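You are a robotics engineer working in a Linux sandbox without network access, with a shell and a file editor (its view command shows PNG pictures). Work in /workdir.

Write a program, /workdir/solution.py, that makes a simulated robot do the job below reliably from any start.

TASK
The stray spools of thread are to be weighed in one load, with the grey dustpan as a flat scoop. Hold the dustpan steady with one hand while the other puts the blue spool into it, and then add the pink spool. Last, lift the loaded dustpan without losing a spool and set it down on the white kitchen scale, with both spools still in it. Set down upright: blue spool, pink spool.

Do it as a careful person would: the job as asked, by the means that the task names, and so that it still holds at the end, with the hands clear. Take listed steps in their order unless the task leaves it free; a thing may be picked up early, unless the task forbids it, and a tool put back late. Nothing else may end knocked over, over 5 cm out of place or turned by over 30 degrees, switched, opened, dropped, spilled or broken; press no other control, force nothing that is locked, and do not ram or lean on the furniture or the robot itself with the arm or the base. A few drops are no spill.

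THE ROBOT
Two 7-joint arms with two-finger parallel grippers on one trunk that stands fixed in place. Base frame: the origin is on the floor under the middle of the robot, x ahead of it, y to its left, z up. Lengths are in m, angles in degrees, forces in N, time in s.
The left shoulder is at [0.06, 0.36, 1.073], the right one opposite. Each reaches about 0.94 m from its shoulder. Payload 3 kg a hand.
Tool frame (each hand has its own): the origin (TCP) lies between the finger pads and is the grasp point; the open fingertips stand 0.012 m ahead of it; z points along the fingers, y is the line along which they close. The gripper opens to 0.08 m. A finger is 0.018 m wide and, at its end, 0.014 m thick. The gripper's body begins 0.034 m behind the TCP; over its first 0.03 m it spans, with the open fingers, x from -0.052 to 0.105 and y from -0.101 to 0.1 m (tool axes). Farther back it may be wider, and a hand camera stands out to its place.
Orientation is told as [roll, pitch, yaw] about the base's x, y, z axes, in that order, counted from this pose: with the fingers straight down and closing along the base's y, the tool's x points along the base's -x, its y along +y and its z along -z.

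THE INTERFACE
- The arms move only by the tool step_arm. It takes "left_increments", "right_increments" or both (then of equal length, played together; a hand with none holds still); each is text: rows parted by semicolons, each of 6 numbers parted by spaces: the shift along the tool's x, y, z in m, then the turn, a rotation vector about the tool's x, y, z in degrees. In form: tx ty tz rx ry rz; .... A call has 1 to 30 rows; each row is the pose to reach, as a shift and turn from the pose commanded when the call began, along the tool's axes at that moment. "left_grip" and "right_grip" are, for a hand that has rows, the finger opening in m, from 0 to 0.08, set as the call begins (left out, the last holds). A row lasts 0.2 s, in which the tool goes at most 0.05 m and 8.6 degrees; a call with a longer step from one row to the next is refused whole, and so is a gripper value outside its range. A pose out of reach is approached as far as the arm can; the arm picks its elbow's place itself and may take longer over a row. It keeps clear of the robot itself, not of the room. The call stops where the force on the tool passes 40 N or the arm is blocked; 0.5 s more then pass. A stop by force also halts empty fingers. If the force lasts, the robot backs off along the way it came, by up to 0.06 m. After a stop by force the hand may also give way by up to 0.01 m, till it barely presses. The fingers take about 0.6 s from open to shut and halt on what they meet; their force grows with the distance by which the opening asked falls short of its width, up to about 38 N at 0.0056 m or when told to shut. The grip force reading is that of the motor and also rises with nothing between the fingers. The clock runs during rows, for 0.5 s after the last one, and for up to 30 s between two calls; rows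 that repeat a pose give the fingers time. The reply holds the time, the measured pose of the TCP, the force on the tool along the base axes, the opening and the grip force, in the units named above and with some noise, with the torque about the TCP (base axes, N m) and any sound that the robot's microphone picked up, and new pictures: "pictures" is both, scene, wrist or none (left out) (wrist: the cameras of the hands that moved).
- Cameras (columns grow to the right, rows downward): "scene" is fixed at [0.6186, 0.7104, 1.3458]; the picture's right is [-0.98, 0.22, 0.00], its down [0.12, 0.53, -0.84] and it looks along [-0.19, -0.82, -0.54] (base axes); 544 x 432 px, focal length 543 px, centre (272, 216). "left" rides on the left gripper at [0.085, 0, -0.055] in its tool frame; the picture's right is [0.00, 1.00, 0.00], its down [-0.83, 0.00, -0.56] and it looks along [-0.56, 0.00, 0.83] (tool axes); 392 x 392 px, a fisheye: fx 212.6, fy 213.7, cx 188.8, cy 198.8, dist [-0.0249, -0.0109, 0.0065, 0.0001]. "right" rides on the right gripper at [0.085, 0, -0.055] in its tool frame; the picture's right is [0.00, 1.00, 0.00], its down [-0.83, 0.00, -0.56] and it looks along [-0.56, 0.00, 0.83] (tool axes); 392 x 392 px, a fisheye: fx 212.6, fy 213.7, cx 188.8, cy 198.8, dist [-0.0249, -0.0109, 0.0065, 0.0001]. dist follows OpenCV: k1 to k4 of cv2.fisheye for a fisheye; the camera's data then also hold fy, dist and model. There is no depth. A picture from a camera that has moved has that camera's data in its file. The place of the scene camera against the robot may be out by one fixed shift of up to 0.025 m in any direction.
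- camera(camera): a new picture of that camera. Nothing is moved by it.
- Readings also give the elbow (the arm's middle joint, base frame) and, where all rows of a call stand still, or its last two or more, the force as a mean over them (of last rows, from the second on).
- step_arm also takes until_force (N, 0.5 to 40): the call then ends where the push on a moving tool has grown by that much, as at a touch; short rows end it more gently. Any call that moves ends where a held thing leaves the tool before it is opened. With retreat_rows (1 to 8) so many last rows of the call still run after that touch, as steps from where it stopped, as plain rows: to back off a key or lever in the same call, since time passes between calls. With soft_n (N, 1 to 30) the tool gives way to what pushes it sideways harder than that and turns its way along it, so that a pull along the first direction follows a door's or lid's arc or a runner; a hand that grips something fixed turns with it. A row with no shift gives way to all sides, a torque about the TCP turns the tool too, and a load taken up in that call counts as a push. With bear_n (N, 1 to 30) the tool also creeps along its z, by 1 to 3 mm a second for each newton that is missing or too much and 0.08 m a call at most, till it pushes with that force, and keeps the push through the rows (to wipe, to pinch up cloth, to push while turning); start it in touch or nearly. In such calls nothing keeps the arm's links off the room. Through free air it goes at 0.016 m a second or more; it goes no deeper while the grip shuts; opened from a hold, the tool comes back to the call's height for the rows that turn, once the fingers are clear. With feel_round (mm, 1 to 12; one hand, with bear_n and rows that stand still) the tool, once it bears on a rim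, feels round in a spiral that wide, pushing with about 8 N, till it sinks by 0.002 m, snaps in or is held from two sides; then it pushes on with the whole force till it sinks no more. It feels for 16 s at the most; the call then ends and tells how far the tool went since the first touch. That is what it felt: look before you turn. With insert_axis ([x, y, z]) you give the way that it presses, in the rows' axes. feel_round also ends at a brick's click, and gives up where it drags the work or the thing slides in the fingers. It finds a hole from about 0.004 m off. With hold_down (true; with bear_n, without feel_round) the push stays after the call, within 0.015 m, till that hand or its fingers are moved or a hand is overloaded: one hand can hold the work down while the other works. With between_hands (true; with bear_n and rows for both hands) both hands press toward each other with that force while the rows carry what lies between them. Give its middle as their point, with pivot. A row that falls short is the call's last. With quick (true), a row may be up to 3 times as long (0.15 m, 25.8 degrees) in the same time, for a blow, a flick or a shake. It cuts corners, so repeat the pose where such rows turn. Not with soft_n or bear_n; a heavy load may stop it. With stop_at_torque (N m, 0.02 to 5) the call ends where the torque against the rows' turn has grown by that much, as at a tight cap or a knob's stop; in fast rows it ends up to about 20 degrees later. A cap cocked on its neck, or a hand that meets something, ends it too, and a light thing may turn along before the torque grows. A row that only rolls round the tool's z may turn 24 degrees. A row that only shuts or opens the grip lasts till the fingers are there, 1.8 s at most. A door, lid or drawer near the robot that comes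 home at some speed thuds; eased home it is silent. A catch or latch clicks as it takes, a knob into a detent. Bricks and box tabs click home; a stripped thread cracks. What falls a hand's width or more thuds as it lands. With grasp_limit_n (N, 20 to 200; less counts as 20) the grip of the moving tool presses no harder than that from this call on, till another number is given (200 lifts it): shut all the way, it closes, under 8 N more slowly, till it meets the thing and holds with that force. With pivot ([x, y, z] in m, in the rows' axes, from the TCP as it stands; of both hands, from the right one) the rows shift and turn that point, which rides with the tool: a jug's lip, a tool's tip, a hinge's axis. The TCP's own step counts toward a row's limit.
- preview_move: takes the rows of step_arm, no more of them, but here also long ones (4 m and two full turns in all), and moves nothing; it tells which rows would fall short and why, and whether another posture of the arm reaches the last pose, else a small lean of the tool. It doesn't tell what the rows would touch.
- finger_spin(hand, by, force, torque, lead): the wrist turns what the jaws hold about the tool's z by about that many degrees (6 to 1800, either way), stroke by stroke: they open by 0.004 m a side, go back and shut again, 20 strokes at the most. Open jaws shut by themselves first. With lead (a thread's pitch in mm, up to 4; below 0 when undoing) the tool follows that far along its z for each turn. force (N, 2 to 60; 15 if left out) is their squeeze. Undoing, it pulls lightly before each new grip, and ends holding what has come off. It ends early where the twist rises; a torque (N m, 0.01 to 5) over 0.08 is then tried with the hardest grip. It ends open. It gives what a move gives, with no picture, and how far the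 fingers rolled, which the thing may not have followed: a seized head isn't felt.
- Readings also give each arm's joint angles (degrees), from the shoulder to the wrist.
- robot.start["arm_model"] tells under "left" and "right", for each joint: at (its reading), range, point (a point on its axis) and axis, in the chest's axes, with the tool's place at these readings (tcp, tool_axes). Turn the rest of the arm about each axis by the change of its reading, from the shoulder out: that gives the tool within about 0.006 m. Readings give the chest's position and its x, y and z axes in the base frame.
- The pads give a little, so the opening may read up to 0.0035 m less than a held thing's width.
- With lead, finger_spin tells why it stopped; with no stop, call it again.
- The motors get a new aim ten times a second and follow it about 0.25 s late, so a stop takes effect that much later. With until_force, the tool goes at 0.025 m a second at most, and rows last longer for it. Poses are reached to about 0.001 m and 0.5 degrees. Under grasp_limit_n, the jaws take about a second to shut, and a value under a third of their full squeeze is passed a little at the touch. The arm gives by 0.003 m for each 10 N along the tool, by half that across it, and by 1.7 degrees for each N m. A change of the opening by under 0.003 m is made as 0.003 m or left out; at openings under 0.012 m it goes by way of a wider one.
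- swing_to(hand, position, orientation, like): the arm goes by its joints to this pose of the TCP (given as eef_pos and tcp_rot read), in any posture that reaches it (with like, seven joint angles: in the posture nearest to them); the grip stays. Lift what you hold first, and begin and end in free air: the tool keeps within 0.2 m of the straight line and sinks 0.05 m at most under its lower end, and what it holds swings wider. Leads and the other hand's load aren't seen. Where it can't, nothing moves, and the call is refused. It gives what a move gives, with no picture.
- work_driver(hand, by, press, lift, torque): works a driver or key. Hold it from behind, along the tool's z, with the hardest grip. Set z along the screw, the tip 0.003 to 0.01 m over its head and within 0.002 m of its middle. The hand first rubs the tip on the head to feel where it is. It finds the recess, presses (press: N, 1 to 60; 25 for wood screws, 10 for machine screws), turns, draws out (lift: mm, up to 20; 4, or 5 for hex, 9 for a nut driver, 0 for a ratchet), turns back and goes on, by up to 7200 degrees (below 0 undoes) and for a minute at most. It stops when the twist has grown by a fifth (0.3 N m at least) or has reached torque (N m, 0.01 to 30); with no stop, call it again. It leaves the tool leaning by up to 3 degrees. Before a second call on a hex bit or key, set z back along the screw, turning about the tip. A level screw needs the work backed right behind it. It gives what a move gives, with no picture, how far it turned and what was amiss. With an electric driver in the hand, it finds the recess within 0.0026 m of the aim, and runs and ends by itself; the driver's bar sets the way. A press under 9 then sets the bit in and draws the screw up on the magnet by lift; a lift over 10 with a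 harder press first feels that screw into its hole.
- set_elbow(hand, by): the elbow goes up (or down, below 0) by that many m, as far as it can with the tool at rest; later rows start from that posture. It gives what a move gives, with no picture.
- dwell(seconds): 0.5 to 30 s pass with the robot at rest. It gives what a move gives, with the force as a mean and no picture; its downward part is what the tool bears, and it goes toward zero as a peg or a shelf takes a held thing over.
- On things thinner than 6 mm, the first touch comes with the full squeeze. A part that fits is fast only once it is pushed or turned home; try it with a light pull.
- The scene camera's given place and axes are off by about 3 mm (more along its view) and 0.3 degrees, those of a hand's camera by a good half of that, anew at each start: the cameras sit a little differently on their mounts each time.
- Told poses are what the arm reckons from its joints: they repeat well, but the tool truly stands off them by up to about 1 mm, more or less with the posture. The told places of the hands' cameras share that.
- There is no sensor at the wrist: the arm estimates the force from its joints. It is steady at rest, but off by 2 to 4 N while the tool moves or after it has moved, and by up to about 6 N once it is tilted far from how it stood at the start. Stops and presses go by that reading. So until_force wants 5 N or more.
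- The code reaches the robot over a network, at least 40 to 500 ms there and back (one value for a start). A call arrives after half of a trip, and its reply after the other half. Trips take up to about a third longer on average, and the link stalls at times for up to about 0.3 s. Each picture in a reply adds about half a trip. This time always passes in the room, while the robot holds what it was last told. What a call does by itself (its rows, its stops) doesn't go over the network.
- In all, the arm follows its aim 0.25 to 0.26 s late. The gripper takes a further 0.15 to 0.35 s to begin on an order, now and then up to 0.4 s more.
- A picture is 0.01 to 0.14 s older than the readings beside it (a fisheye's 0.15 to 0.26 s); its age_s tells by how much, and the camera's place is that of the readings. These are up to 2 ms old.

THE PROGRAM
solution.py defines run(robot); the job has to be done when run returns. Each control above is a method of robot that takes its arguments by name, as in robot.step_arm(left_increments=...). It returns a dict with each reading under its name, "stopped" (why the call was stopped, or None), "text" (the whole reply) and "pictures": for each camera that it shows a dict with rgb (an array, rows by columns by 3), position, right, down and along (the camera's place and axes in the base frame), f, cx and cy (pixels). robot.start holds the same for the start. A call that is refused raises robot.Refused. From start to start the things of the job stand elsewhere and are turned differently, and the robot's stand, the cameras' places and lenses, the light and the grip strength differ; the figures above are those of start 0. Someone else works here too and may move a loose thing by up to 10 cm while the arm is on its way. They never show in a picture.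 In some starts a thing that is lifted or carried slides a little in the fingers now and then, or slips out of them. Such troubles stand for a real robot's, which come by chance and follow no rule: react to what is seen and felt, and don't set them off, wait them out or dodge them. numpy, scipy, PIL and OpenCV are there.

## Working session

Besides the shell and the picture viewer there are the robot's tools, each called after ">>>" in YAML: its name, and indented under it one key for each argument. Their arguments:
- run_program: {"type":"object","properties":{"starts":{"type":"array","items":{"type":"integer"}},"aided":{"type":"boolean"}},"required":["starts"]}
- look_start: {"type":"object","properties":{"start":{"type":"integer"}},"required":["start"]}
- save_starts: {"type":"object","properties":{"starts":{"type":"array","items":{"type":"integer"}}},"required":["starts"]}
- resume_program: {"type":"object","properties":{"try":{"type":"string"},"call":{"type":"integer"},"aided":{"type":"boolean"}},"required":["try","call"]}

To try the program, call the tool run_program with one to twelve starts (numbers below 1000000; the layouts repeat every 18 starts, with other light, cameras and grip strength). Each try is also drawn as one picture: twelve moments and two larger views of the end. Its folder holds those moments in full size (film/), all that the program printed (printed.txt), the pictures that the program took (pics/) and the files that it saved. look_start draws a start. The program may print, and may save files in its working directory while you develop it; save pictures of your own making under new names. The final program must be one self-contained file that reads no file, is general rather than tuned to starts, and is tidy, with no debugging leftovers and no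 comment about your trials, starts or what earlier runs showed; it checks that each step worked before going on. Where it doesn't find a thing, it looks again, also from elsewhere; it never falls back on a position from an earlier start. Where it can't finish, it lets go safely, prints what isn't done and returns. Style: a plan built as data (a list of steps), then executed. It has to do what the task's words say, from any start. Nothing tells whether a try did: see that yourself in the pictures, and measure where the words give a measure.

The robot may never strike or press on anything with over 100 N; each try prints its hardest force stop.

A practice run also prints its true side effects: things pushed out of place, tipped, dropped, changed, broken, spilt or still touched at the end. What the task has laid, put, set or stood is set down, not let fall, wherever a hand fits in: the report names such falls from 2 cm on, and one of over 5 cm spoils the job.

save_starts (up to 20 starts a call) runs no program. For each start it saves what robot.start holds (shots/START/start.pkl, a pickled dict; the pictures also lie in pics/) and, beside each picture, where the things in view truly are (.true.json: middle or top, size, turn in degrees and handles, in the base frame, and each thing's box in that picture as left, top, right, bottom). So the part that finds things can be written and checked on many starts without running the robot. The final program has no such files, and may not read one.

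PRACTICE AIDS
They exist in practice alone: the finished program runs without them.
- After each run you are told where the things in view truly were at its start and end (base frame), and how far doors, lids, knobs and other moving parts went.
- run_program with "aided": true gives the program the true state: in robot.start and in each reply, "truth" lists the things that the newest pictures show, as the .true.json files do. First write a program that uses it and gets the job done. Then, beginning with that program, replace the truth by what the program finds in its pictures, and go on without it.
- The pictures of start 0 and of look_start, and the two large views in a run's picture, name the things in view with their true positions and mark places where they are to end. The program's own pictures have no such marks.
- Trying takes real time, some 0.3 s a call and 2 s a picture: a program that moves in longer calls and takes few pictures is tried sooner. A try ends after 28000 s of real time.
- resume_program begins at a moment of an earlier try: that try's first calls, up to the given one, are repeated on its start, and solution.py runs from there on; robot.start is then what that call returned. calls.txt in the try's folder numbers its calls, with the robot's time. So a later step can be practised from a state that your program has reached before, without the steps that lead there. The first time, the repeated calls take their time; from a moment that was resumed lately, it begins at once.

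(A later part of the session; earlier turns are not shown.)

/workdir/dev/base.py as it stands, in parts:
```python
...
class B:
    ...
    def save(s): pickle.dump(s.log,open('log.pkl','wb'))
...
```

View /tmp/s85.png

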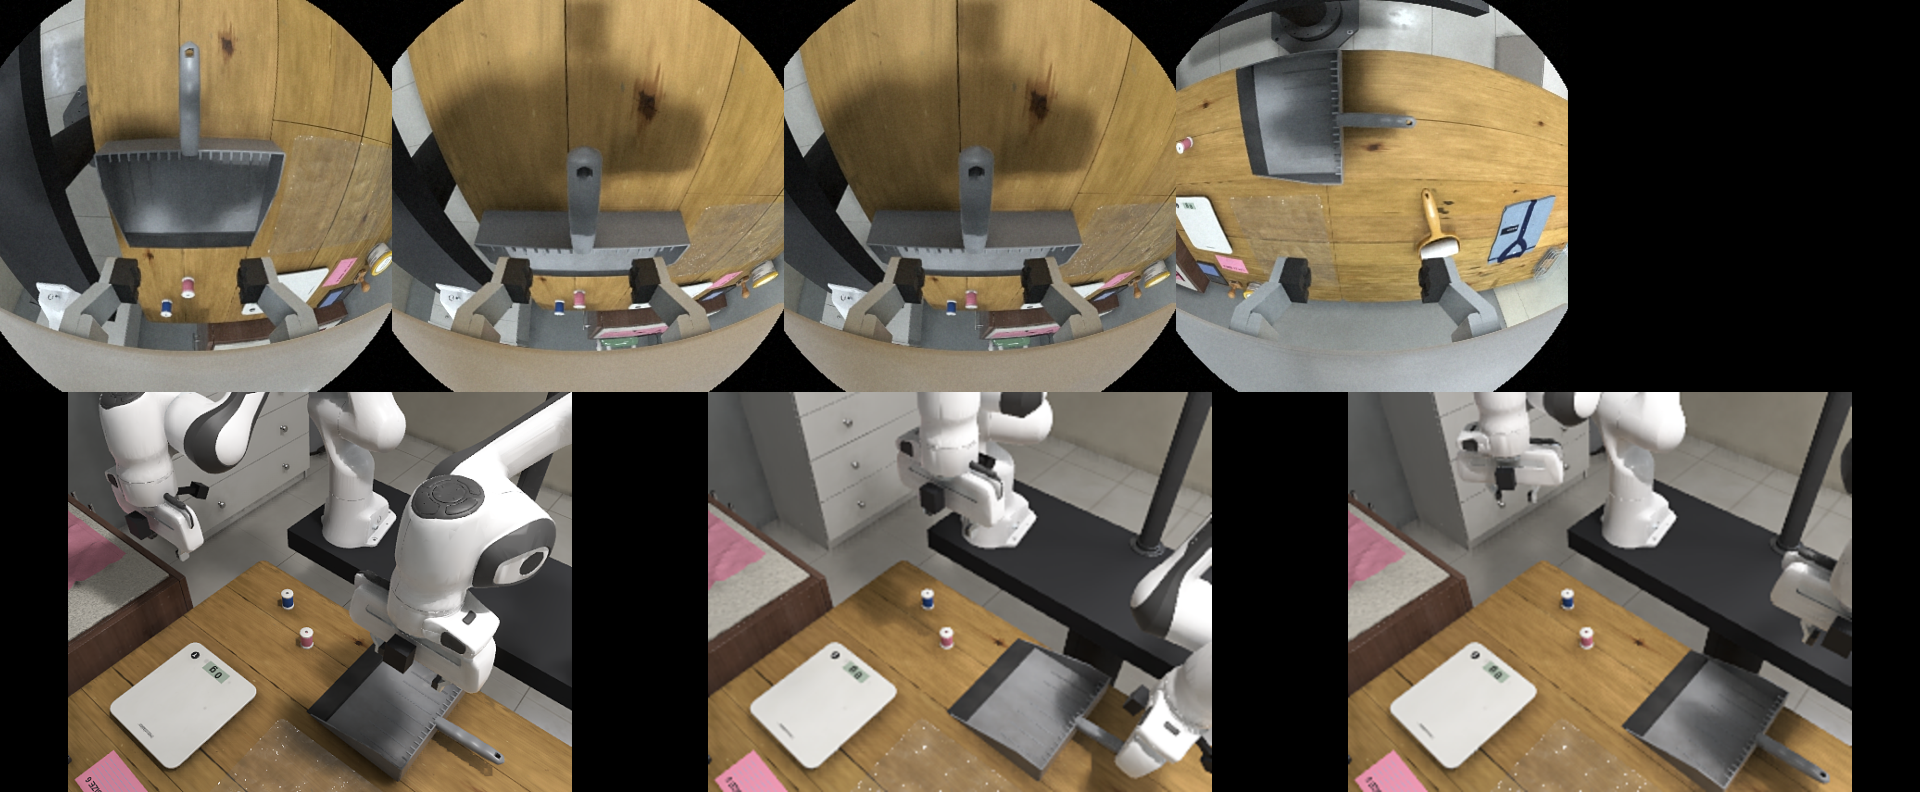

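>>> run_program:
  starts: [86,87,88,89,90,91,92,93,94,95,96,97]

```text
start 86: the program ran to its end; ended at 156 s after 112 calls; force stops 0; side effects: none; picture: runs/037_start86/film.png
truly, at the start (base frame, m): dustpan middle [0.43, 0.258, 0.772], turned -90.0 degrees; thread spool middle [0.548, 0.011, 0.761], turned 77.0 degrees; dustpan top [0.43, 0.22, 0.745], turned -90.0 degrees; thread spool middle [0.393, -0.245, 0.761], turned -23.0 degrees; kitchen scale pan top [0.713, -0.22, 0.758], turned -90.0 degrees; kitchen scale tare button middle [0.613, -0.285, 0.759], slid to -0.0 (shut 0.0, open 0.002); kitchen scale middle [0.695, -0.22, 0.749], turned -90.0 degrees; lot card middle [0.885, -0.18, 0.741], turned -93.0 degrees; flat poly bag middle [0.772, 0.081, 0.742], its own corners [[0.586, 0.204, 0.744], [0.595, -0.055, 0.747], [0.968, -0.043, 0.74], [0.959, 0.217, 0.741]], 100% lying open; lint roller middle [0.671, 0.473, 0.763], turned -69.0 degrees
truly, at the end (base frame, m): dustpan middle [0.688, -0.198, 0.79], turned -5.0 degrees; thread spool middle [0.757, -0.161, 0.783], turned -176.0 degrees; dustpan top [0.726, -0.202, 0.763], turned -5.0 degrees; thread spool middle [0.752, -0.242, 0.783], turned 93.0 degrees; kitchen scale pan top [0.713, -0.22, 0.758], turned -90.0 degrees; kitchen scale tare button middle [0.613, -0.285, 0.759], slid to -0.0 (shut 0.0, open 0.002); kitchen scale middle [0.695, -0.22, 0.749], turned -90.0 degrees; lint roller middle [0.671, 0.473, 0.763], turned -69.0 degrees; lot card middle [0.885, -0.18, 0.741], turned -93.0 degrees; flat poly bag middle [0.772, 0.081, 0.742], its own corners [[0.586, 0.204, 0.744], [0.595, -0.055, 0.747], [0.968, -0.043, 0.74], [0.959, 0.217, 0.74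]], 100% lying open; sticky roll middle [0.751, 0.503, 0.763], turned to -0.0 degrees (shut 0.0, open 360.0); ink pad middle [0.975, -0.335, 0.748], turned -90.0 degrees
truly, parts that move: kitchen scale tare button slides from 0 (shut) to 2 (open) mm: -0 at the start, -0 to -0 on the way, -0 at the end; sticky roll turns from 0 (shut) to 360 (open) degrees: -0 at the start, -0 to -0 on the way, -0 at the end
Done: the dustpan is on the scale with both spools upright in it.

start 87: the program ran to its end; ended at 160 s after 115 calls; force stops 0; side effects: none; picture: runs/037_start87/film.png
truly, at the start (base frame, m): dustpan middle [0.43, 0.308, 0.772], turned -90.0 degrees; thread spool middle [0.375, -0.056, 0.761], turned -38.0 degrees; dustpan top [0.43, 0.27, 0.745], turned -90.0 degrees; thread spool middle [0.524, -0.067, 0.761], turned -164.0 degrees; kitchen scale pan top [0.713, -0.17, 0.758], turned -90.0 degrees; kitchen scale tare button middle [0.613, -0.235, 0.759], slid to -0.0 (shut 0.0, open 0.002); kitchen scale middle [0.695, -0.17, 0.749], turned -90.0 degrees; lint roller middle [0.672, 0.523, 0.763], turned -69.0 degrees; flat poly bag middle [0.773, 0.13, 0.742], its own corners [[0.586, 0.254, 0.744], [0.595, -0.005, 0.747], [0.968, 0.007, 0.74], [0.959, 0.267, 0.741]], 100% lying open; sticky roll middle [0.752, 0.553, 0.763], turned to -0.0 degrees (shut 0.0, open 360.0); lot card middle [0.885, -0.13, 0.741], turned -93.0 degrees
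truly, at the end (base frame, m): dustpan middle [0.694, -0.166, 0.79], turned -5.0 degrees; thread spool middle [0.765, -0.133, 0.783], turned -3.0 degrees; dustpan top [0.732, -0.169, 0.763], turned -5.0 degrees; thread spool middle [0.756, -0.211, 0.783], turned -82.0 degrees; kitchen scale pan top [0.713, -0.17, 0.758], turned -90.0 degrees; kitchen scale tare button middle [0.613, -0.235, 0.759], slid to -0.0 (shut 0.0, open 0.002); kitchen scale middle [0.695, -0.17, 0.749], turned -90.0 degrees; lint roller middle [0.672, 0.523, 0.763], turned -69.0 degrees; lot card middle [0.885, -0.13, 0.741], turned -93.0 degrees; flat poly bag middle [0.773, 0.13, 0.742], its own corners [[0.586, 0.254, 0.744], [0.595, -0.005, 0.747], [0.968, 0.007, 0.74], [0.959, 0.267, 0.741]], 100% lying open; ink pad middle [0.975, -0.285, 0.748], turned -90.0 degrees; sticky roll middle [0.752, 0.553, 0.763], turned to -0.0 degrees (shut 0.0, open 360.0)
truly, parts that move: kitchen scale tare button slides from 0 (shut) to 2 (open) mm: -0 at the start, -0 to -0 on the way, -0 at the end; sticky roll turns from 0 (shut) to 360 (open) degrees: -0 at the start, -0 to -0 on the way, -0 at the end
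Done: the dustpan is on the scale with both spools upright in it.

start 88: the program ran to its end; ended at 171 s after 109 calls; force stops 0; side effects: none; picture: runs/037_start88/film.png
truly, at the start (base frame, m): dustpan middle [0.48, 0.258, 0.772], turned -90.0 degrees; thread spool middle [0.555, -0.244, 0.761], turned 133.0 degrees; dustpan top [0.48, 0.22, 0.745], turned -90.0 degrees; thread spool middle [0.401, -0.24, 0.761], turned 55.0 degrees; kitchen scale pan top [0.763, -0.22, 0.758], turned -90.0 degrees; kitchen scale tare button middle [0.663, -0.285, 0.759], slid to -0.0 (shut 0.0, open 0.002); kitchen scale middle [0.745, -0.22, 0.749], turned -90.0 degrees; flat poly bag middle [0.822, 0.081, 0.742], its own corners [[0.636, 0.204, 0.744], [0.645, -0.055, 0.747], [1.018, -0.043, 0.74], [1.009, 0.217, 0.741]], 100% lying open; lint roller middle [0.721, 0.473, 0.763], turned -69.0 degrees
truly, at the end (base frame, m): dustpan middle [0.738, -0.158, 0.79], turned -40.0 degrees; thread spool middle [0.816, -0.171, 0.783], turned -139.0 degrees; dustpan top [0.767, -0.183, 0.763], turned -40.0 degrees; thread spool middle [0.763, -0.231, 0.783], turned 44.0 degrees; kitchen scale pan top [0.763, -0.22, 0.758], turned -90.0 degrees; kitchen scale tare button middle [0.663, -0.285, 0.759], slid to -0.0 (shut 0.0, open 0.002); kitchen scale middle [0.745, -0.22, 0.749], turned -90.0 degrees; lot card middle [0.935, -0.18, 0.741], turned -93.0 degrees; lint roller middle [0.721, 0.473, 0.763], turned -69.0 degrees; flat poly bag middle [0.822, 0.081, 0.742], its own corners [[0.636, 0.204, 0.744], [0.645, -0.055, 0.747], [1.018, -0.043, 0.74], [1.009, 0.217, 0.74]], 100% lying open; ink pad middle [1.025, -0.335, 0.748], turned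 -90.0 degrees
truly, parts that move: kitchen scale tare button slides from 0 (shut) to 2 (open) mm: -0 at the start, -0 to -0 on the way, -0 at the end; sticky roll turns from 0 (shut) to 360 (open) degrees: -0 at the start, -0 to -0 on the way, -0 at the end
Done: the dustpan is on the scale with both spools upright in it.

start 89: the program ran to its end; ended at 169 s after 125 calls; force stops 0; side effects: none; picture: runs/037_start89/film.png
truly, at the start (base frame, m): dustpan middle [0.43, 0.308, 0.772], turned -90.0 degrees; thread spool middle [0.434, -0.003, 0.761], turned -144.0 degrees; dustpan top [0.43, 0.27, 0.745], turned -90.0 degrees; thread spool middle [0.473, -0.206, 0.761], turned -26.0 degrees; kitchen scale pan top [0.713, -0.17, 0.758], turned -90.0 degrees; kitchen scale tare button middle [0.613, -0.235, 0.759], slid to -0.0 (shut 0.0, open 0.002); kitchen scale middle [0.695, -0.17, 0.749], turned -90.0 degrees; flat poly bag middle [0.773, 0.13, 0.742], its own corners [[0.586, 0.254, 0.744], [0.595, -0.005, 0.747], [0.968, 0.007, 0.74], [0.959, 0.267, 0.741]], 100% lying open; lint roller middle [0.672, 0.523, 0.763], turned -69.0 degrees; lot card middle [0.885, -0.13, 0.741], turned -93.0 degrees
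truly, at the end (base frame, m): dustpan middle [0.687, -0.167, 0.79], turned -5.0 degrees; thread spool middle [0.754, -0.132, 0.783], turned -50.0 degrees; dustpan top [0.725, -0.171, 0.763], turned -5.0 degrees; thread spool middle [0.751, -0.213, 0.783], turned 112.0 degrees; kitchen scale pan top [0.713, -0.17, 0.758], turned -90.0 degrees; kitchen scale tare button middle [0.613, -0.235, 0.759], slid to -0.0 (shut 0.0, open 0.002); kitchen scale middle [0.695, -0.17, 0.749], turned -90.0 degrees; lint roller middle [0.672, 0.523, 0.763], turned -69.0 degrees; lot card middle [0.885, -0.13, 0.741], turned -93.0 degrees; flat poly bag middle [0.773, 0.13, 0.742], its own corners [[0.586, 0.254, 0.744], [0.595, -0.005, 0.747], [0.968, 0.007, 0.74], [0.959, 0.267, 0.741]], 100% lying open; ink pad middle [0.975, -0.285, 0.748], turned -90.0 degrees; sticky roll middle [0.752, 0.553, 0.763], turned to -0.0 degrees (shut 0.0, open 360.0)
truly, parts that move: kitchen scale tare button slides from 0 (shut) to 2 (open) mm: -0 at the start, -0 to -0 on the way, -0 at the end; sticky roll turns from 0 (shut) to 360 (open) degrees: -0 at the start, -0 to -0 on the way, -0 at the end
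Done: the dustpan is on the scale with both spools upright in it.

start 90: the program ran to its end; ended at 160 s after 115 calls; force stops 0; side effects: none; picture: runs/037_start90/film.png
truly, at the start (base frame, m): dustpan middle [0.461, 0.139, 0.772], turned -101.0 degrees; thread spool middle [0.522, -0.195, 0.761], turned -81.0 degrees; dustpan top [0.454, 0.102, 0.745], turned -101.0 degrees; thread spool middle [0.508, -0.309, 0.761], turned -24.0 degrees; kitchen scale pan top [0.763, -0.22, 0.758], turned -90.0 degrees; kitchen scale tare button middle [0.663, -0.285, 0.759], slid to -0.0 (shut 0.0, open 0.002); flat poly bag middle [0.822, 0.08, 0.742], its own corners [[0.636, 0.204, 0.744], [0.645, -0.055, 0.747], [1.018, -0.043, 0.74], [1.009, 0.217, 0.741]], 100% lying open; kitchen scale middle [0.745, -0.22, 0.749], turned -90.0 degrees
truly, at the end (base frame, m): dustpan middle [0.739, -0.16, 0.79], turned -40.0 degrees; thread spool middle [0.816, -0.172, 0.783], turned -15.0 degrees; dustpan top [0.768, -0.184, 0.763], turned -40.0 degrees; thread spool middle [0.763, -0.231, 0.783], turned 92.0 degrees; kitchen scale pan top [0.763, -0.22, 0.758], turned -90.0 degrees; kitchen scale tare button middle [0.663, -0.285, 0.759], slid to -0.0 (shut 0.0, open 0.002); kitchen scale middle [0.745, -0.22, 0.749], turned -90.0 degrees; lot card middle [0.935, -0.18, 0.741], turned -93.0 degrees; lint roller middle [0.722, 0.473, 0.763], turned -69.0 degrees; flat poly bag middle [0.822, 0.08, 0.742], its own corners [[0.636, 0.204, 0.744], [0.645, -0.055, 0.747], [1.018, -0.043, 0.74], [1.009, 0.217, 0.74]], 100% lying open; ink pad middle [1.025, -0.335, 0.748], turned -90.0 degrees
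truly, parts that move: kitchen scale tare button slides from 0 (shut) to 2 (open) mm: -0 at the start, -0 to -0 on the way, -0 at the end; sticky roll turns from 0 (shut) to 360 (open) degrees: -0 at the start, -0 to -0 on the way, -0 at the end
Done: the dustpan is on the scale with both spools upright in it.

start 91: the program ran to its end; ended at 215 s after 118 calls; force stops 0; side effects: none; picture: runs/037_start91/film.png
truly, at the start (base frame, m): dustpan middle [0.383, 0.324, 0.772], turned -89.0 degrees; thread spool middle [0.45, -0.178, 0.761], turned -48.0 degrees; dustpan top [0.384, 0.286, 0.745], turned -89.0 degrees; thread spool middle [0.34, -0.008, 0.761], turned -179.0 degrees; kitchen scale pan top [0.713, -0.17, 0.758], turned -90.0 degrees; kitchen scale tare button middle [0.613, -0.235, 0.759], slid to -0.0 (shut 0.0, open 0.002); kitchen scale middle [0.695, -0.17, 0.749], turned -90.0 degrees; lint roller middle [0.672, 0.523, 0.763], turned -69.0 degrees; sticky roll middle [0.752, 0.553, 0.763], turned to -0.0 degrees (shut 0.0, open 360.0); flat poly bag middle [0.773, 0.13, 0.742], its own corners [[0.586, 0.254, 0.744], [0.595, -0.005, 0.747], [0.968, 0.007, 0.74], [0.959, 0.267, 0.741]], 100% lying open
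truly, at the end (base frame, m): dustpan middle [0.688, -0.169, 0.79], turned -5.0 degrees; thread spool middle [0.759, -0.133, 0.783], turned 67.0 degrees; dustpan top [0.726, -0.173, 0.763], turned -5.0 degrees; thread spool middle [0.753, -0.213, 0.783], turned -159.0 degrees; kitchen scale pan top [0.713, -0.17, 0.758], turned -90.0 degrees; kitchen scale tare button middle [0.613, -0.235, 0.759], slid to -0.0 (shut 0.0, open 0.002); kitchen scale middle [0.695, -0.17, 0.749], turned -90.0 degrees; lint roller middle [0.672, 0.523, 0.763], turned -69.0 degrees; lot card middle [0.885, -0.13, 0.741], turned -93.0 degrees; flat poly bag middle [0.773, 0.13, 0.742], its own corners [[0.586, 0.254, 0.744], [0.595, -0.005, 0.747], [0.968, 0.007, 0.74], [0.959, 0.267, 0.741]], 100% lying open; ink pad middle [0.975, -0.285, 0.748], turned -90.0 degrees; sticky roll middle [0.752, 0.553, 0.763], turned to -0.0 degrees (shut 0.0, open 360.0)
truly, parts that move: kitchen scale tare button slides from 0 (shut) to 2 (open) mm: -0 at the start, -0 to -0 on the way, -0 at the end; sticky roll turns from 0 (shut) to 360 (open) degrees: -0 at the start, -0 to -0 on the way, -0 at the end
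Done: the dustpan is on the scale with both spools upright in it.

start 92: the program ran to its end; ended at 151 s after 106 calls; force stops 0; side effects: none; picture: runs/037_start92/film.png
truly, at the start (base frame, m): dustpan middle [0.48, 0.258, 0.772], turned -90.0 degrees; thread spool middle [0.468, -0.03, 0.761], turned 57.0 degrees; dustpan top [0.48, 0.22, 0.745], turned -90.0 degrees; thread spool middle [0.49, -0.223, 0.761], turned -109.0 degrees; kitchen scale pan top [0.763, -0.22, 0.758], turned -90.0 degrees; kitchen scale tare button middle [0.663, -0.285, 0.759], slid to -0.0 (shut 0.0, open 0.002); kitchen scale middle [0.745, -0.22, 0.749], turned -90.0 degrees; lint roller middle [0.722, 0.473, 0.763], turned -69.0 degrees; flat poly bag middle [0.822, 0.08, 0.742], its own corners [[0.636, 0.204, 0.744], [0.645, -0.055, 0.747], [1.018, -0.043, 0.74], [1.009, 0.217, 0.741]], 100% lying open
truly, at the end (base frame, m): dustpan middle [0.737, -0.159, 0.79], turned -40.0 degrees; thread spool middle [0.815, -0.168, 0.783], turned 115.0 degrees; dustpan top [0.766, -0.183, 0.763], turned -40.0 degrees; thread spool middle [0.765, -0.229, 0.783], turned -19.0 degrees; kitchen scale pan top [0.763, -0.22, 0.758], turned -90.0 degrees; kitchen scale tare button middle [0.663, -0.285, 0.759], slid to -0.0 (shut 0.0, open 0.002); kitchen scale middle [0.745, -0.22, 0.749], turned -90.0 degrees; lot card middle [0.935, -0.18, 0.741], turned -93.0 degrees; lint roller middle [0.722, 0.473, 0.763], turned -69.0 degrees; flat poly bag middle [0.822, 0.08, 0.742], its own corners [[0.636, 0.204, 0.744], [0.645, -0.055, 0.747], [1.018, -0.043, 0.74], [1.009, 0.217, 0.74]], 100% lying open; ink pad middle [1.025, -0.335, 0.748], turned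 -90.0 degrees
truly, parts that move: kitchen scale tare button slides from 0 (shut) to 2 (open) mm: -0 at the start, -0 to -0 on the way, -0 at the end; sticky roll turns from 0 (shut) to 360 (open) degrees: -0 at the start, -0 to -0 on the way, -0 at the end
Done: the dustpan is on the scale with both spools upright in it.

start 93: the program ran to its end; ended at 186 s after 106 calls; force stops 0; side effects: none; picture: runs/037_start93/film.png
truly, at the start (base frame, m): dustpan middle [0.48, 0.258, 0.772], turned -90.0 degrees; thread spool middle [0.471, -0.249, 0.761], turned 109.0 degrees; dustpan top [0.48, 0.22, 0.745], turned -90.0 degrees; thread spool middle [0.383, -0.092, 0.761], turned -165.0 degrees; kitchen scale pan top [0.763, -0.22, 0.758], turned -90.0 degrees; kitchen scale tare button middle [0.663, -0.285, 0.759], slid to -0.0 (shut 0.0, open 0.002); flat poly bag middle [0.822, 0.08, 0.742], its own corners [[0.636, 0.204, 0.744], [0.645, -0.055, 0.747], [1.018, -0.043, 0.74], [1.009, 0.217, 0.741]], 100% lying open; kitchen scale middle [0.745, -0.22, 0.749], turned -90.0 degrees; lint roller middle [0.722, 0.473, 0.763], turned -69.0 degrees
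truly, at the end (base frame, m): dustpan middle [0.741, -0.155, 0.79], turned -45.0 degrees; thread spool middle [0.819, -0.172, 0.783], turned -165.0 degrees; dustpan top [0.768, -0.182, 0.763], turned -45.0 degrees; thread spool middle [0.764, -0.229, 0.783], turned 161.0 degrees; kitchen scale pan top [0.763, -0.22, 0.758], turned -90.0 degrees; kitchen scale tare button middle [0.663, -0.285, 0.759], slid to -0.0 (shut 0.0, open 0.002); kitchen scale middle [0.745, -0.22, 0.749], turned -90.0 degrees; lot card middle [0.935, -0.18, 0.741], turned -93.0 degrees; lint roller middle [0.722, 0.473, 0.763], turned -69.0 degrees; flat poly bag middle [0.822, 0.08, 0.742], its own corners [[0.636, 0.204, 0.744], [0.645, -0.055, 0.747], [1.018, -0.043, 0.74], [1.009, 0.217, 0.74]], 100% lying open; ink pad middle [1.025, -0.335, 0.748], turned -90.0 degrees
truly, parts that move: kitchen scale tare button slides from 0 (shut) to 2 (open) mm: -0 at the start, -0 to -0 on the way, -0 at the end; sticky roll turns from 0 (shut) to 360 (open) degrees: -0 at the start, -0 to -0 on the way, -0 at the end
Done: the dustpan is on the scale with both spools upright in it.

start 94: the program ran to its end; ended at 169 s after 120 calls; force stops 0; side effects: none; picture: runs/037_start94/film.png
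truly, at the start (base frame, m): dustpan middle [0.43, 0.308, 0.772], turned -90.0 degrees; thread spool middle [0.405, 0.046, 0.761], turned -172.0 degrees; dustpan top [0.43, 0.27, 0.745], turned -90.0 degrees; thread spool middle [0.459, -0.191, 0.761], turned -168.0 degrees; kitchen scale pan top [0.713, -0.17, 0.758], turned -90.0 degrees; kitchen scale tare button middle [0.613, -0.235, 0.759], slid to -0.0 (shut 0.0, open 0.002); kitchen scale middle [0.695, -0.17, 0.749], turned -90.0 degrees; lint roller middle [0.672, 0.523, 0.763], turned -69.0 degrees; flat poly bag middle [0.773, 0.13, 0.742], its own corners [[0.586, 0.254, 0.744], [0.595, -0.005, 0.747], [0.968, 0.007, 0.74], [0.959, 0.267, 0.741]], 100% lying open; sticky roll middle [0.752, 0.553, 0.763], turned to -0.0 degrees (shut 0.0, open 360.0); lot card middle [0.885, -0.13, 0.741], turned -93.0 degrees
truly, at the end (base frame, m): dustpan middle [0.691, -0.173, 0.79], turned -5.0 degrees; thread spool middle [0.76, -0.136, 0.783], turned -68.0 degrees; dustpan top [0.728, -0.176, 0.763], turned -5.0 degrees; thread spool middle [0.754, -0.216, 0.783], turned -50.0 degrees; kitchen scale pan top [0.713, -0.17, 0.758], turned -90.0 degrees; kitchen scale tare button middle [0.613, -0.235, 0.759], slid to -0.0 (shut 0.0, open 0.002); kitchen scale middle [0.695, -0.17, 0.749], turned -90.0 degrees; lint roller middle [0.672, 0.523, 0.763], turned -69.0 degrees; lot card middle [0.885, -0.13, 0.741], turned -93.0 degrees; flat poly bag middle [0.773, 0.13, 0.742], its own corners [[0.586, 0.254, 0.744], [0.595, -0.005, 0.747], [0.968, 0.007, 0.74], [0.959, 0.267, 0.741]], 100% lying open; ink pad middle [0.975, -0.285, 0.748], turned -90.0 degrees; sticky roll middle [0.752, 0.553, 0.763],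 turned to -0.0 degrees (shut 0.0, open 360.0)
truly, parts that move: kitchen scale tare button slides from 0 (shut) to 2 (open) mm: -0 at the start, -0 to -0 on the way, -0 at the end; sticky roll turns from 0 (shut) to 360 (open) degrees: -0 at the start, -0 to -0 on the way, -0 at the end
Done: the dustpan is on the scale with both spools upright in it.

start 95: the program ran to its end; ended at 178 s after 111 calls; force stops 0; side effects: none; picture: runs/037_start95/film.png
truly, at the start (base frame, m): dustpan middle [0.4, 0.344, 0.772], turned -92.0 degrees; thread spool middle [0.392, 0.115, 0.761], turned 155.0 degrees; dustpan top [0.399, 0.306, 0.745], turned -92.0 degrees; thread spool middle [0.556, -0.044, 0.761], turned 9.0 degrees; kitchen scale pan top [0.713, -0.27, 0.758], turned -90.0 degrees; lint roller middle [0.672, 0.423, 0.763], turned -69.0 degrees; kitchen scale tare button middle [0.613, -0.335, 0.759], slid to -0.0 (shut 0.0, open 0.002); kitchen scale middle [0.695, -0.27, 0.749], turned -90.0 degrees; sticky roll middle [0.752, 0.453, 0.763], turned to -0.0 degrees (shut 0.0, open 360.0); flat poly bag middle [0.772, 0.03, 0.742], its own corners [[0.586, 0.154, 0.744], [0.595, -0.105, 0.747], [0.968, -0.093, 0.74], [0.959, 0.167, 0.741]], 100% lying open
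truly, at the end (base frame, m): dustpan middle [0.695, -0.205, 0.79], turned -50.0 degrees; thread spool middle [0.77, -0.231, 0.783], turned -134.0 degrees; dustpan top [0.719, -0.234, 0.763], turned -50.0 degrees; thread spool middle [0.708, -0.281, 0.783], turned 80.0 degrees; kitchen scale pan top [0.713, -0.27, 0.758], turned -90.0 degrees; kitchen scale tare button middle [0.613, -0.335, 0.759], slid to -0.0 (shut 0.0, open 0.002); kitchen scale middle [0.695, -0.27, 0.749], turned -90.0 degrees; lint roller middle [0.672, 0.423, 0.763], turned -69.0 degrees; lot card middle [0.885, -0.23, 0.741], turned -93.0 degrees; flat poly bag middle [0.772, 0.03, 0.742], its own corners [[0.586, 0.154, 0.744], [0.595, -0.105, 0.747], [0.968, -0.093, 0.74], [0.959, 0.167, 0.74]], 100% lying open; sticky roll middle [0.752, 0.453, 0.763], turned to -0.0 degrees (shut 0.0, open 360.0); ink pad middle [0.975, -0.385, 0.748], turned -90.0 degrees
truly, parts that move: kitchen scale tare button slides from 0 (shut) to 2 (open) mm: -0 at the start, -0 to -0 on the way, -0 at the end; sticky roll turns from 0 (shut) to 360 (open) degrees: -0 at the start, -0 to -0 on the way, -0 at the end
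Done: the dustpan is on the scale with both spools upright in it.

start 96: the program ran to its end; ended at 177 s after 113 calls; force stops 0; side effects: none; picture: runs/037_start96/film.png
truly, at the start (base frame, m): dustpan middle [0.38, 0.308, 0.772], turned -90.0 degrees; thread spool middle [0.414, 0.031, 0.761], turned 117.0 degrees; dustpan top [0.38, 0.27, 0.745], turned -90.0 degrees; thread spool middle [0.273, -0.053, 0.761], turned 1.0 degrees; kitchen scale pan top [0.663, -0.17, 0.758], turned -90.0 degrees; kitchen scale tare button middle [0.563, -0.235, 0.759], slid to -0.0 (shut 0.0, open 0.002); kitchen scale middle [0.645, -0.17, 0.749], turned -90.0 degrees; lint roller middle [0.622, 0.523, 0.763], turned -69.0 degrees; sticky roll middle [0.702, 0.553, 0.763], turned to -0.0 degrees (shut 0.0, open 360.0); lot card middle [0.835, -0.13, 0.741], turned -93.0 degrees
truly, at the end (base frame, m): dustpan middle [0.638, -0.167, 0.79], turned -5.0 degrees; thread spool middle [0.71, -0.13, 0.783], turned -147.0 degrees; dustpan top [0.676, -0.17, 0.763], turned -5.0 degrees; thread spool middle [0.702, -0.209, 0.783], turned 4.0 degrees; kitchen scale pan top [0.663, -0.17, 0.758], turned -90.0 degrees; kitchen scale tare button middle [0.563, -0.235, 0.759], slid to -0.0 (shut 0.0, open 0.002); kitchen scale middle [0.645, -0.17, 0.749], turned -90.0 degrees; lint roller middle [0.622, 0.523, 0.763], turned -69.0 degrees; lot card middle [0.835, -0.13, 0.741], turned -93.0 degrees; sticky roll middle [0.702, 0.553, 0.763], turned to -0.0 degrees (shut 0.0, open 360.0); flat poly bag middle [0.723, 0.13, 0.742], its own corners [[0.536, 0.254, 0.744], [0.545, -0.005, 0.747], [0.918, 0.007, 0.74], [0.909, 0.267, 0.741]], 100%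 lying open; ink pad middle [0.925, -0.285, 0.748], turned -90.0 degrees
truly, parts that move: kitchen scale tare button slides from 0 (shut) to 2 (open) mm: -0 at the start, -0 to -0 on the way, -0 at the end; sticky roll turns from 0 (shut) to 360 (open) degrees: -0 at the start, -0 to -0 on the way, -0 at the end
Done: the dustpan is on the scale with both spools upright in it.

start 97: the program ran to its end; ended at 180 s after 106 calls; force stops 0; side effects: none; picture: runs/037_start97/film.png
truly, at the start (base frame, m): dustpan middle [0.48, 0.258, 0.772], turned -90.0 degrees; thread spool middle [0.458, -0.016, 0.761], turned 2.0 degrees; dustpan top [0.48, 0.22, 0.745], turned -90.0 degrees; thread spool middle [0.553, -0.291, 0.761], turned 24.0 degrees; kitchen scale pan top [0.763, -0.22, 0.758], turned -90.0 degrees; kitchen scale tare button middle [0.663, -0.285, 0.759], slid to -0.0 (shut 0.0, open 0.002); kitchen scale middle [0.745, -0.22, 0.749], turned -90.0 degrees; lint roller middle [0.722, 0.473, 0.763], turned -69.0 degrees
truly, at the end (base frame, m): dustpan middle [0.739, -0.16, 0.79], turned -40.0 degrees; thread spool middle [0.818, -0.172, 0.783], turned 62.0 degrees; dustpan top [0.768, -0.185, 0.763], turned -40.0 degrees; thread spool middle [0.768, -0.234, 0.783], turned 124.0 degrees; kitchen scale pan top [0.763, -0.22, 0.758], turned -90.0 degrees; kitchen scale tare button middle [0.663, -0.285, 0.759], slid to -0.0 (shut 0.0, open 0.002); kitchen scale middle [0.745, -0.22, 0.749], turned -90.0 degrees; lot card middle [0.935, -0.18, 0.741], turned -93.0 degrees; lint roller middle [0.722, 0.473, 0.763], turned -69.0 degrees; flat poly bag middle [0.822, 0.08, 0.742], its own corners [[0.636, 0.204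, 0.744], [0.645, -0.055, 0.747], [1.018, -0.043, 0.74], [1.009, 0.217, 0.74]], 100% lying open; ink pad middle [1.025, -0.335, 0.748], turned -90.0 degrees
truly, parts that move: kitchen scale tare button slides from 0 (shut) to 2 (open) mm: -0 at the start, -0 to -0 on the way, -0 at the end; sticky roll turns from 0 (shut) to 360 (open) degrees: -0 at the start, -0 to -0 on the way, -0 at the end
Done: the dustpan is on the scale with both spools upright in it.
```

```bash
cd /workdir && cmp solution.py dev/final_v5.py && cmp solution.py runs/037_start97/solution.py && echo same && grep -H . runs/03[67]_start*/printed.txt | grep -v "Done:" ; grep -l "Done:" runs/03[67]_start*/printed.txt | wc -l
python3 -c "
from PIL import Image, ImageDraw
import glob
for run in ('036','037'):
    ds=sorted(glob.glob(f'runs/{run}_start*'))
    o=Image.new('RGB',(4*392,3*392))
    for k,d in enumerate(ds):
        im=Image.open(sorted(glob.glob(d+'/pics/*_right.png'))[-1]).convert('RGB')
        ImageDraw.Draw(im).text((4,4),d.split('_')[-1],fill=(255,255,0))
        o.paste(im,(k%4*392,k//4*392))
    o.save(f'/tmp/end_{run}.png')
"
```

```text
same
runs/036_start85/printed.txt:Trouble: the left hand met something on its way down to the handle.
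24
```

View /tmp/end_037.png

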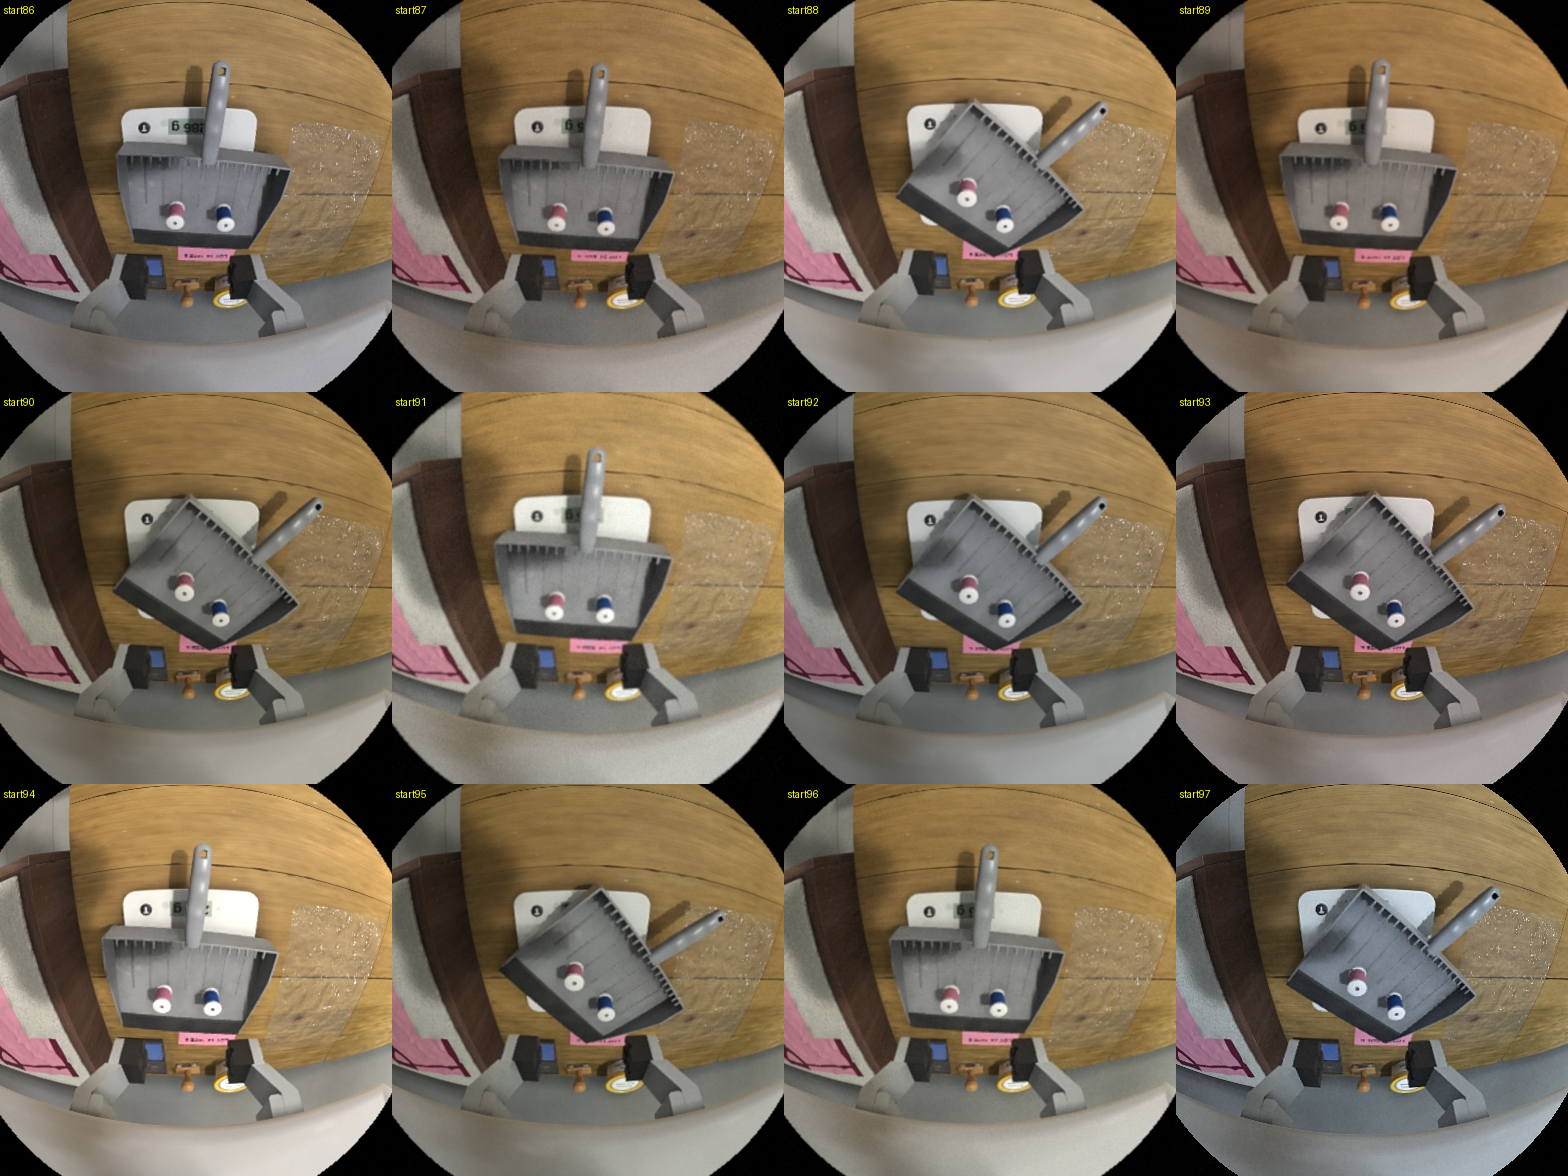

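View /tmp/end_036.png

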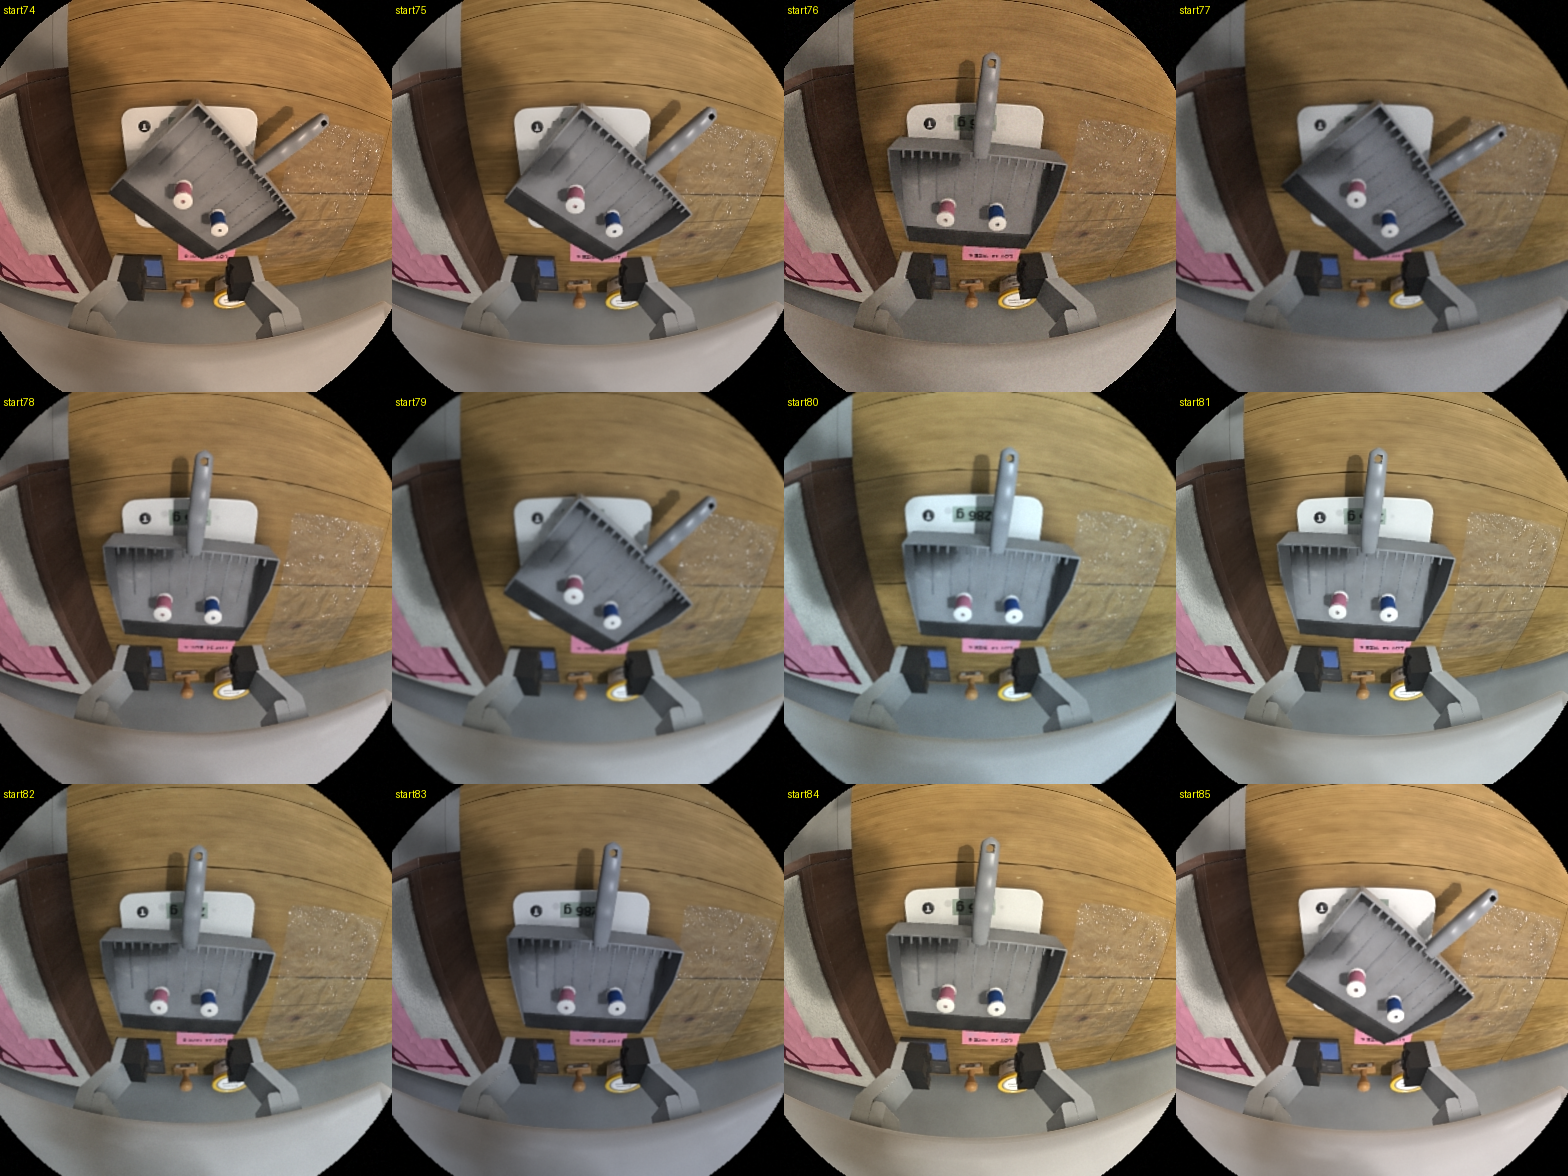

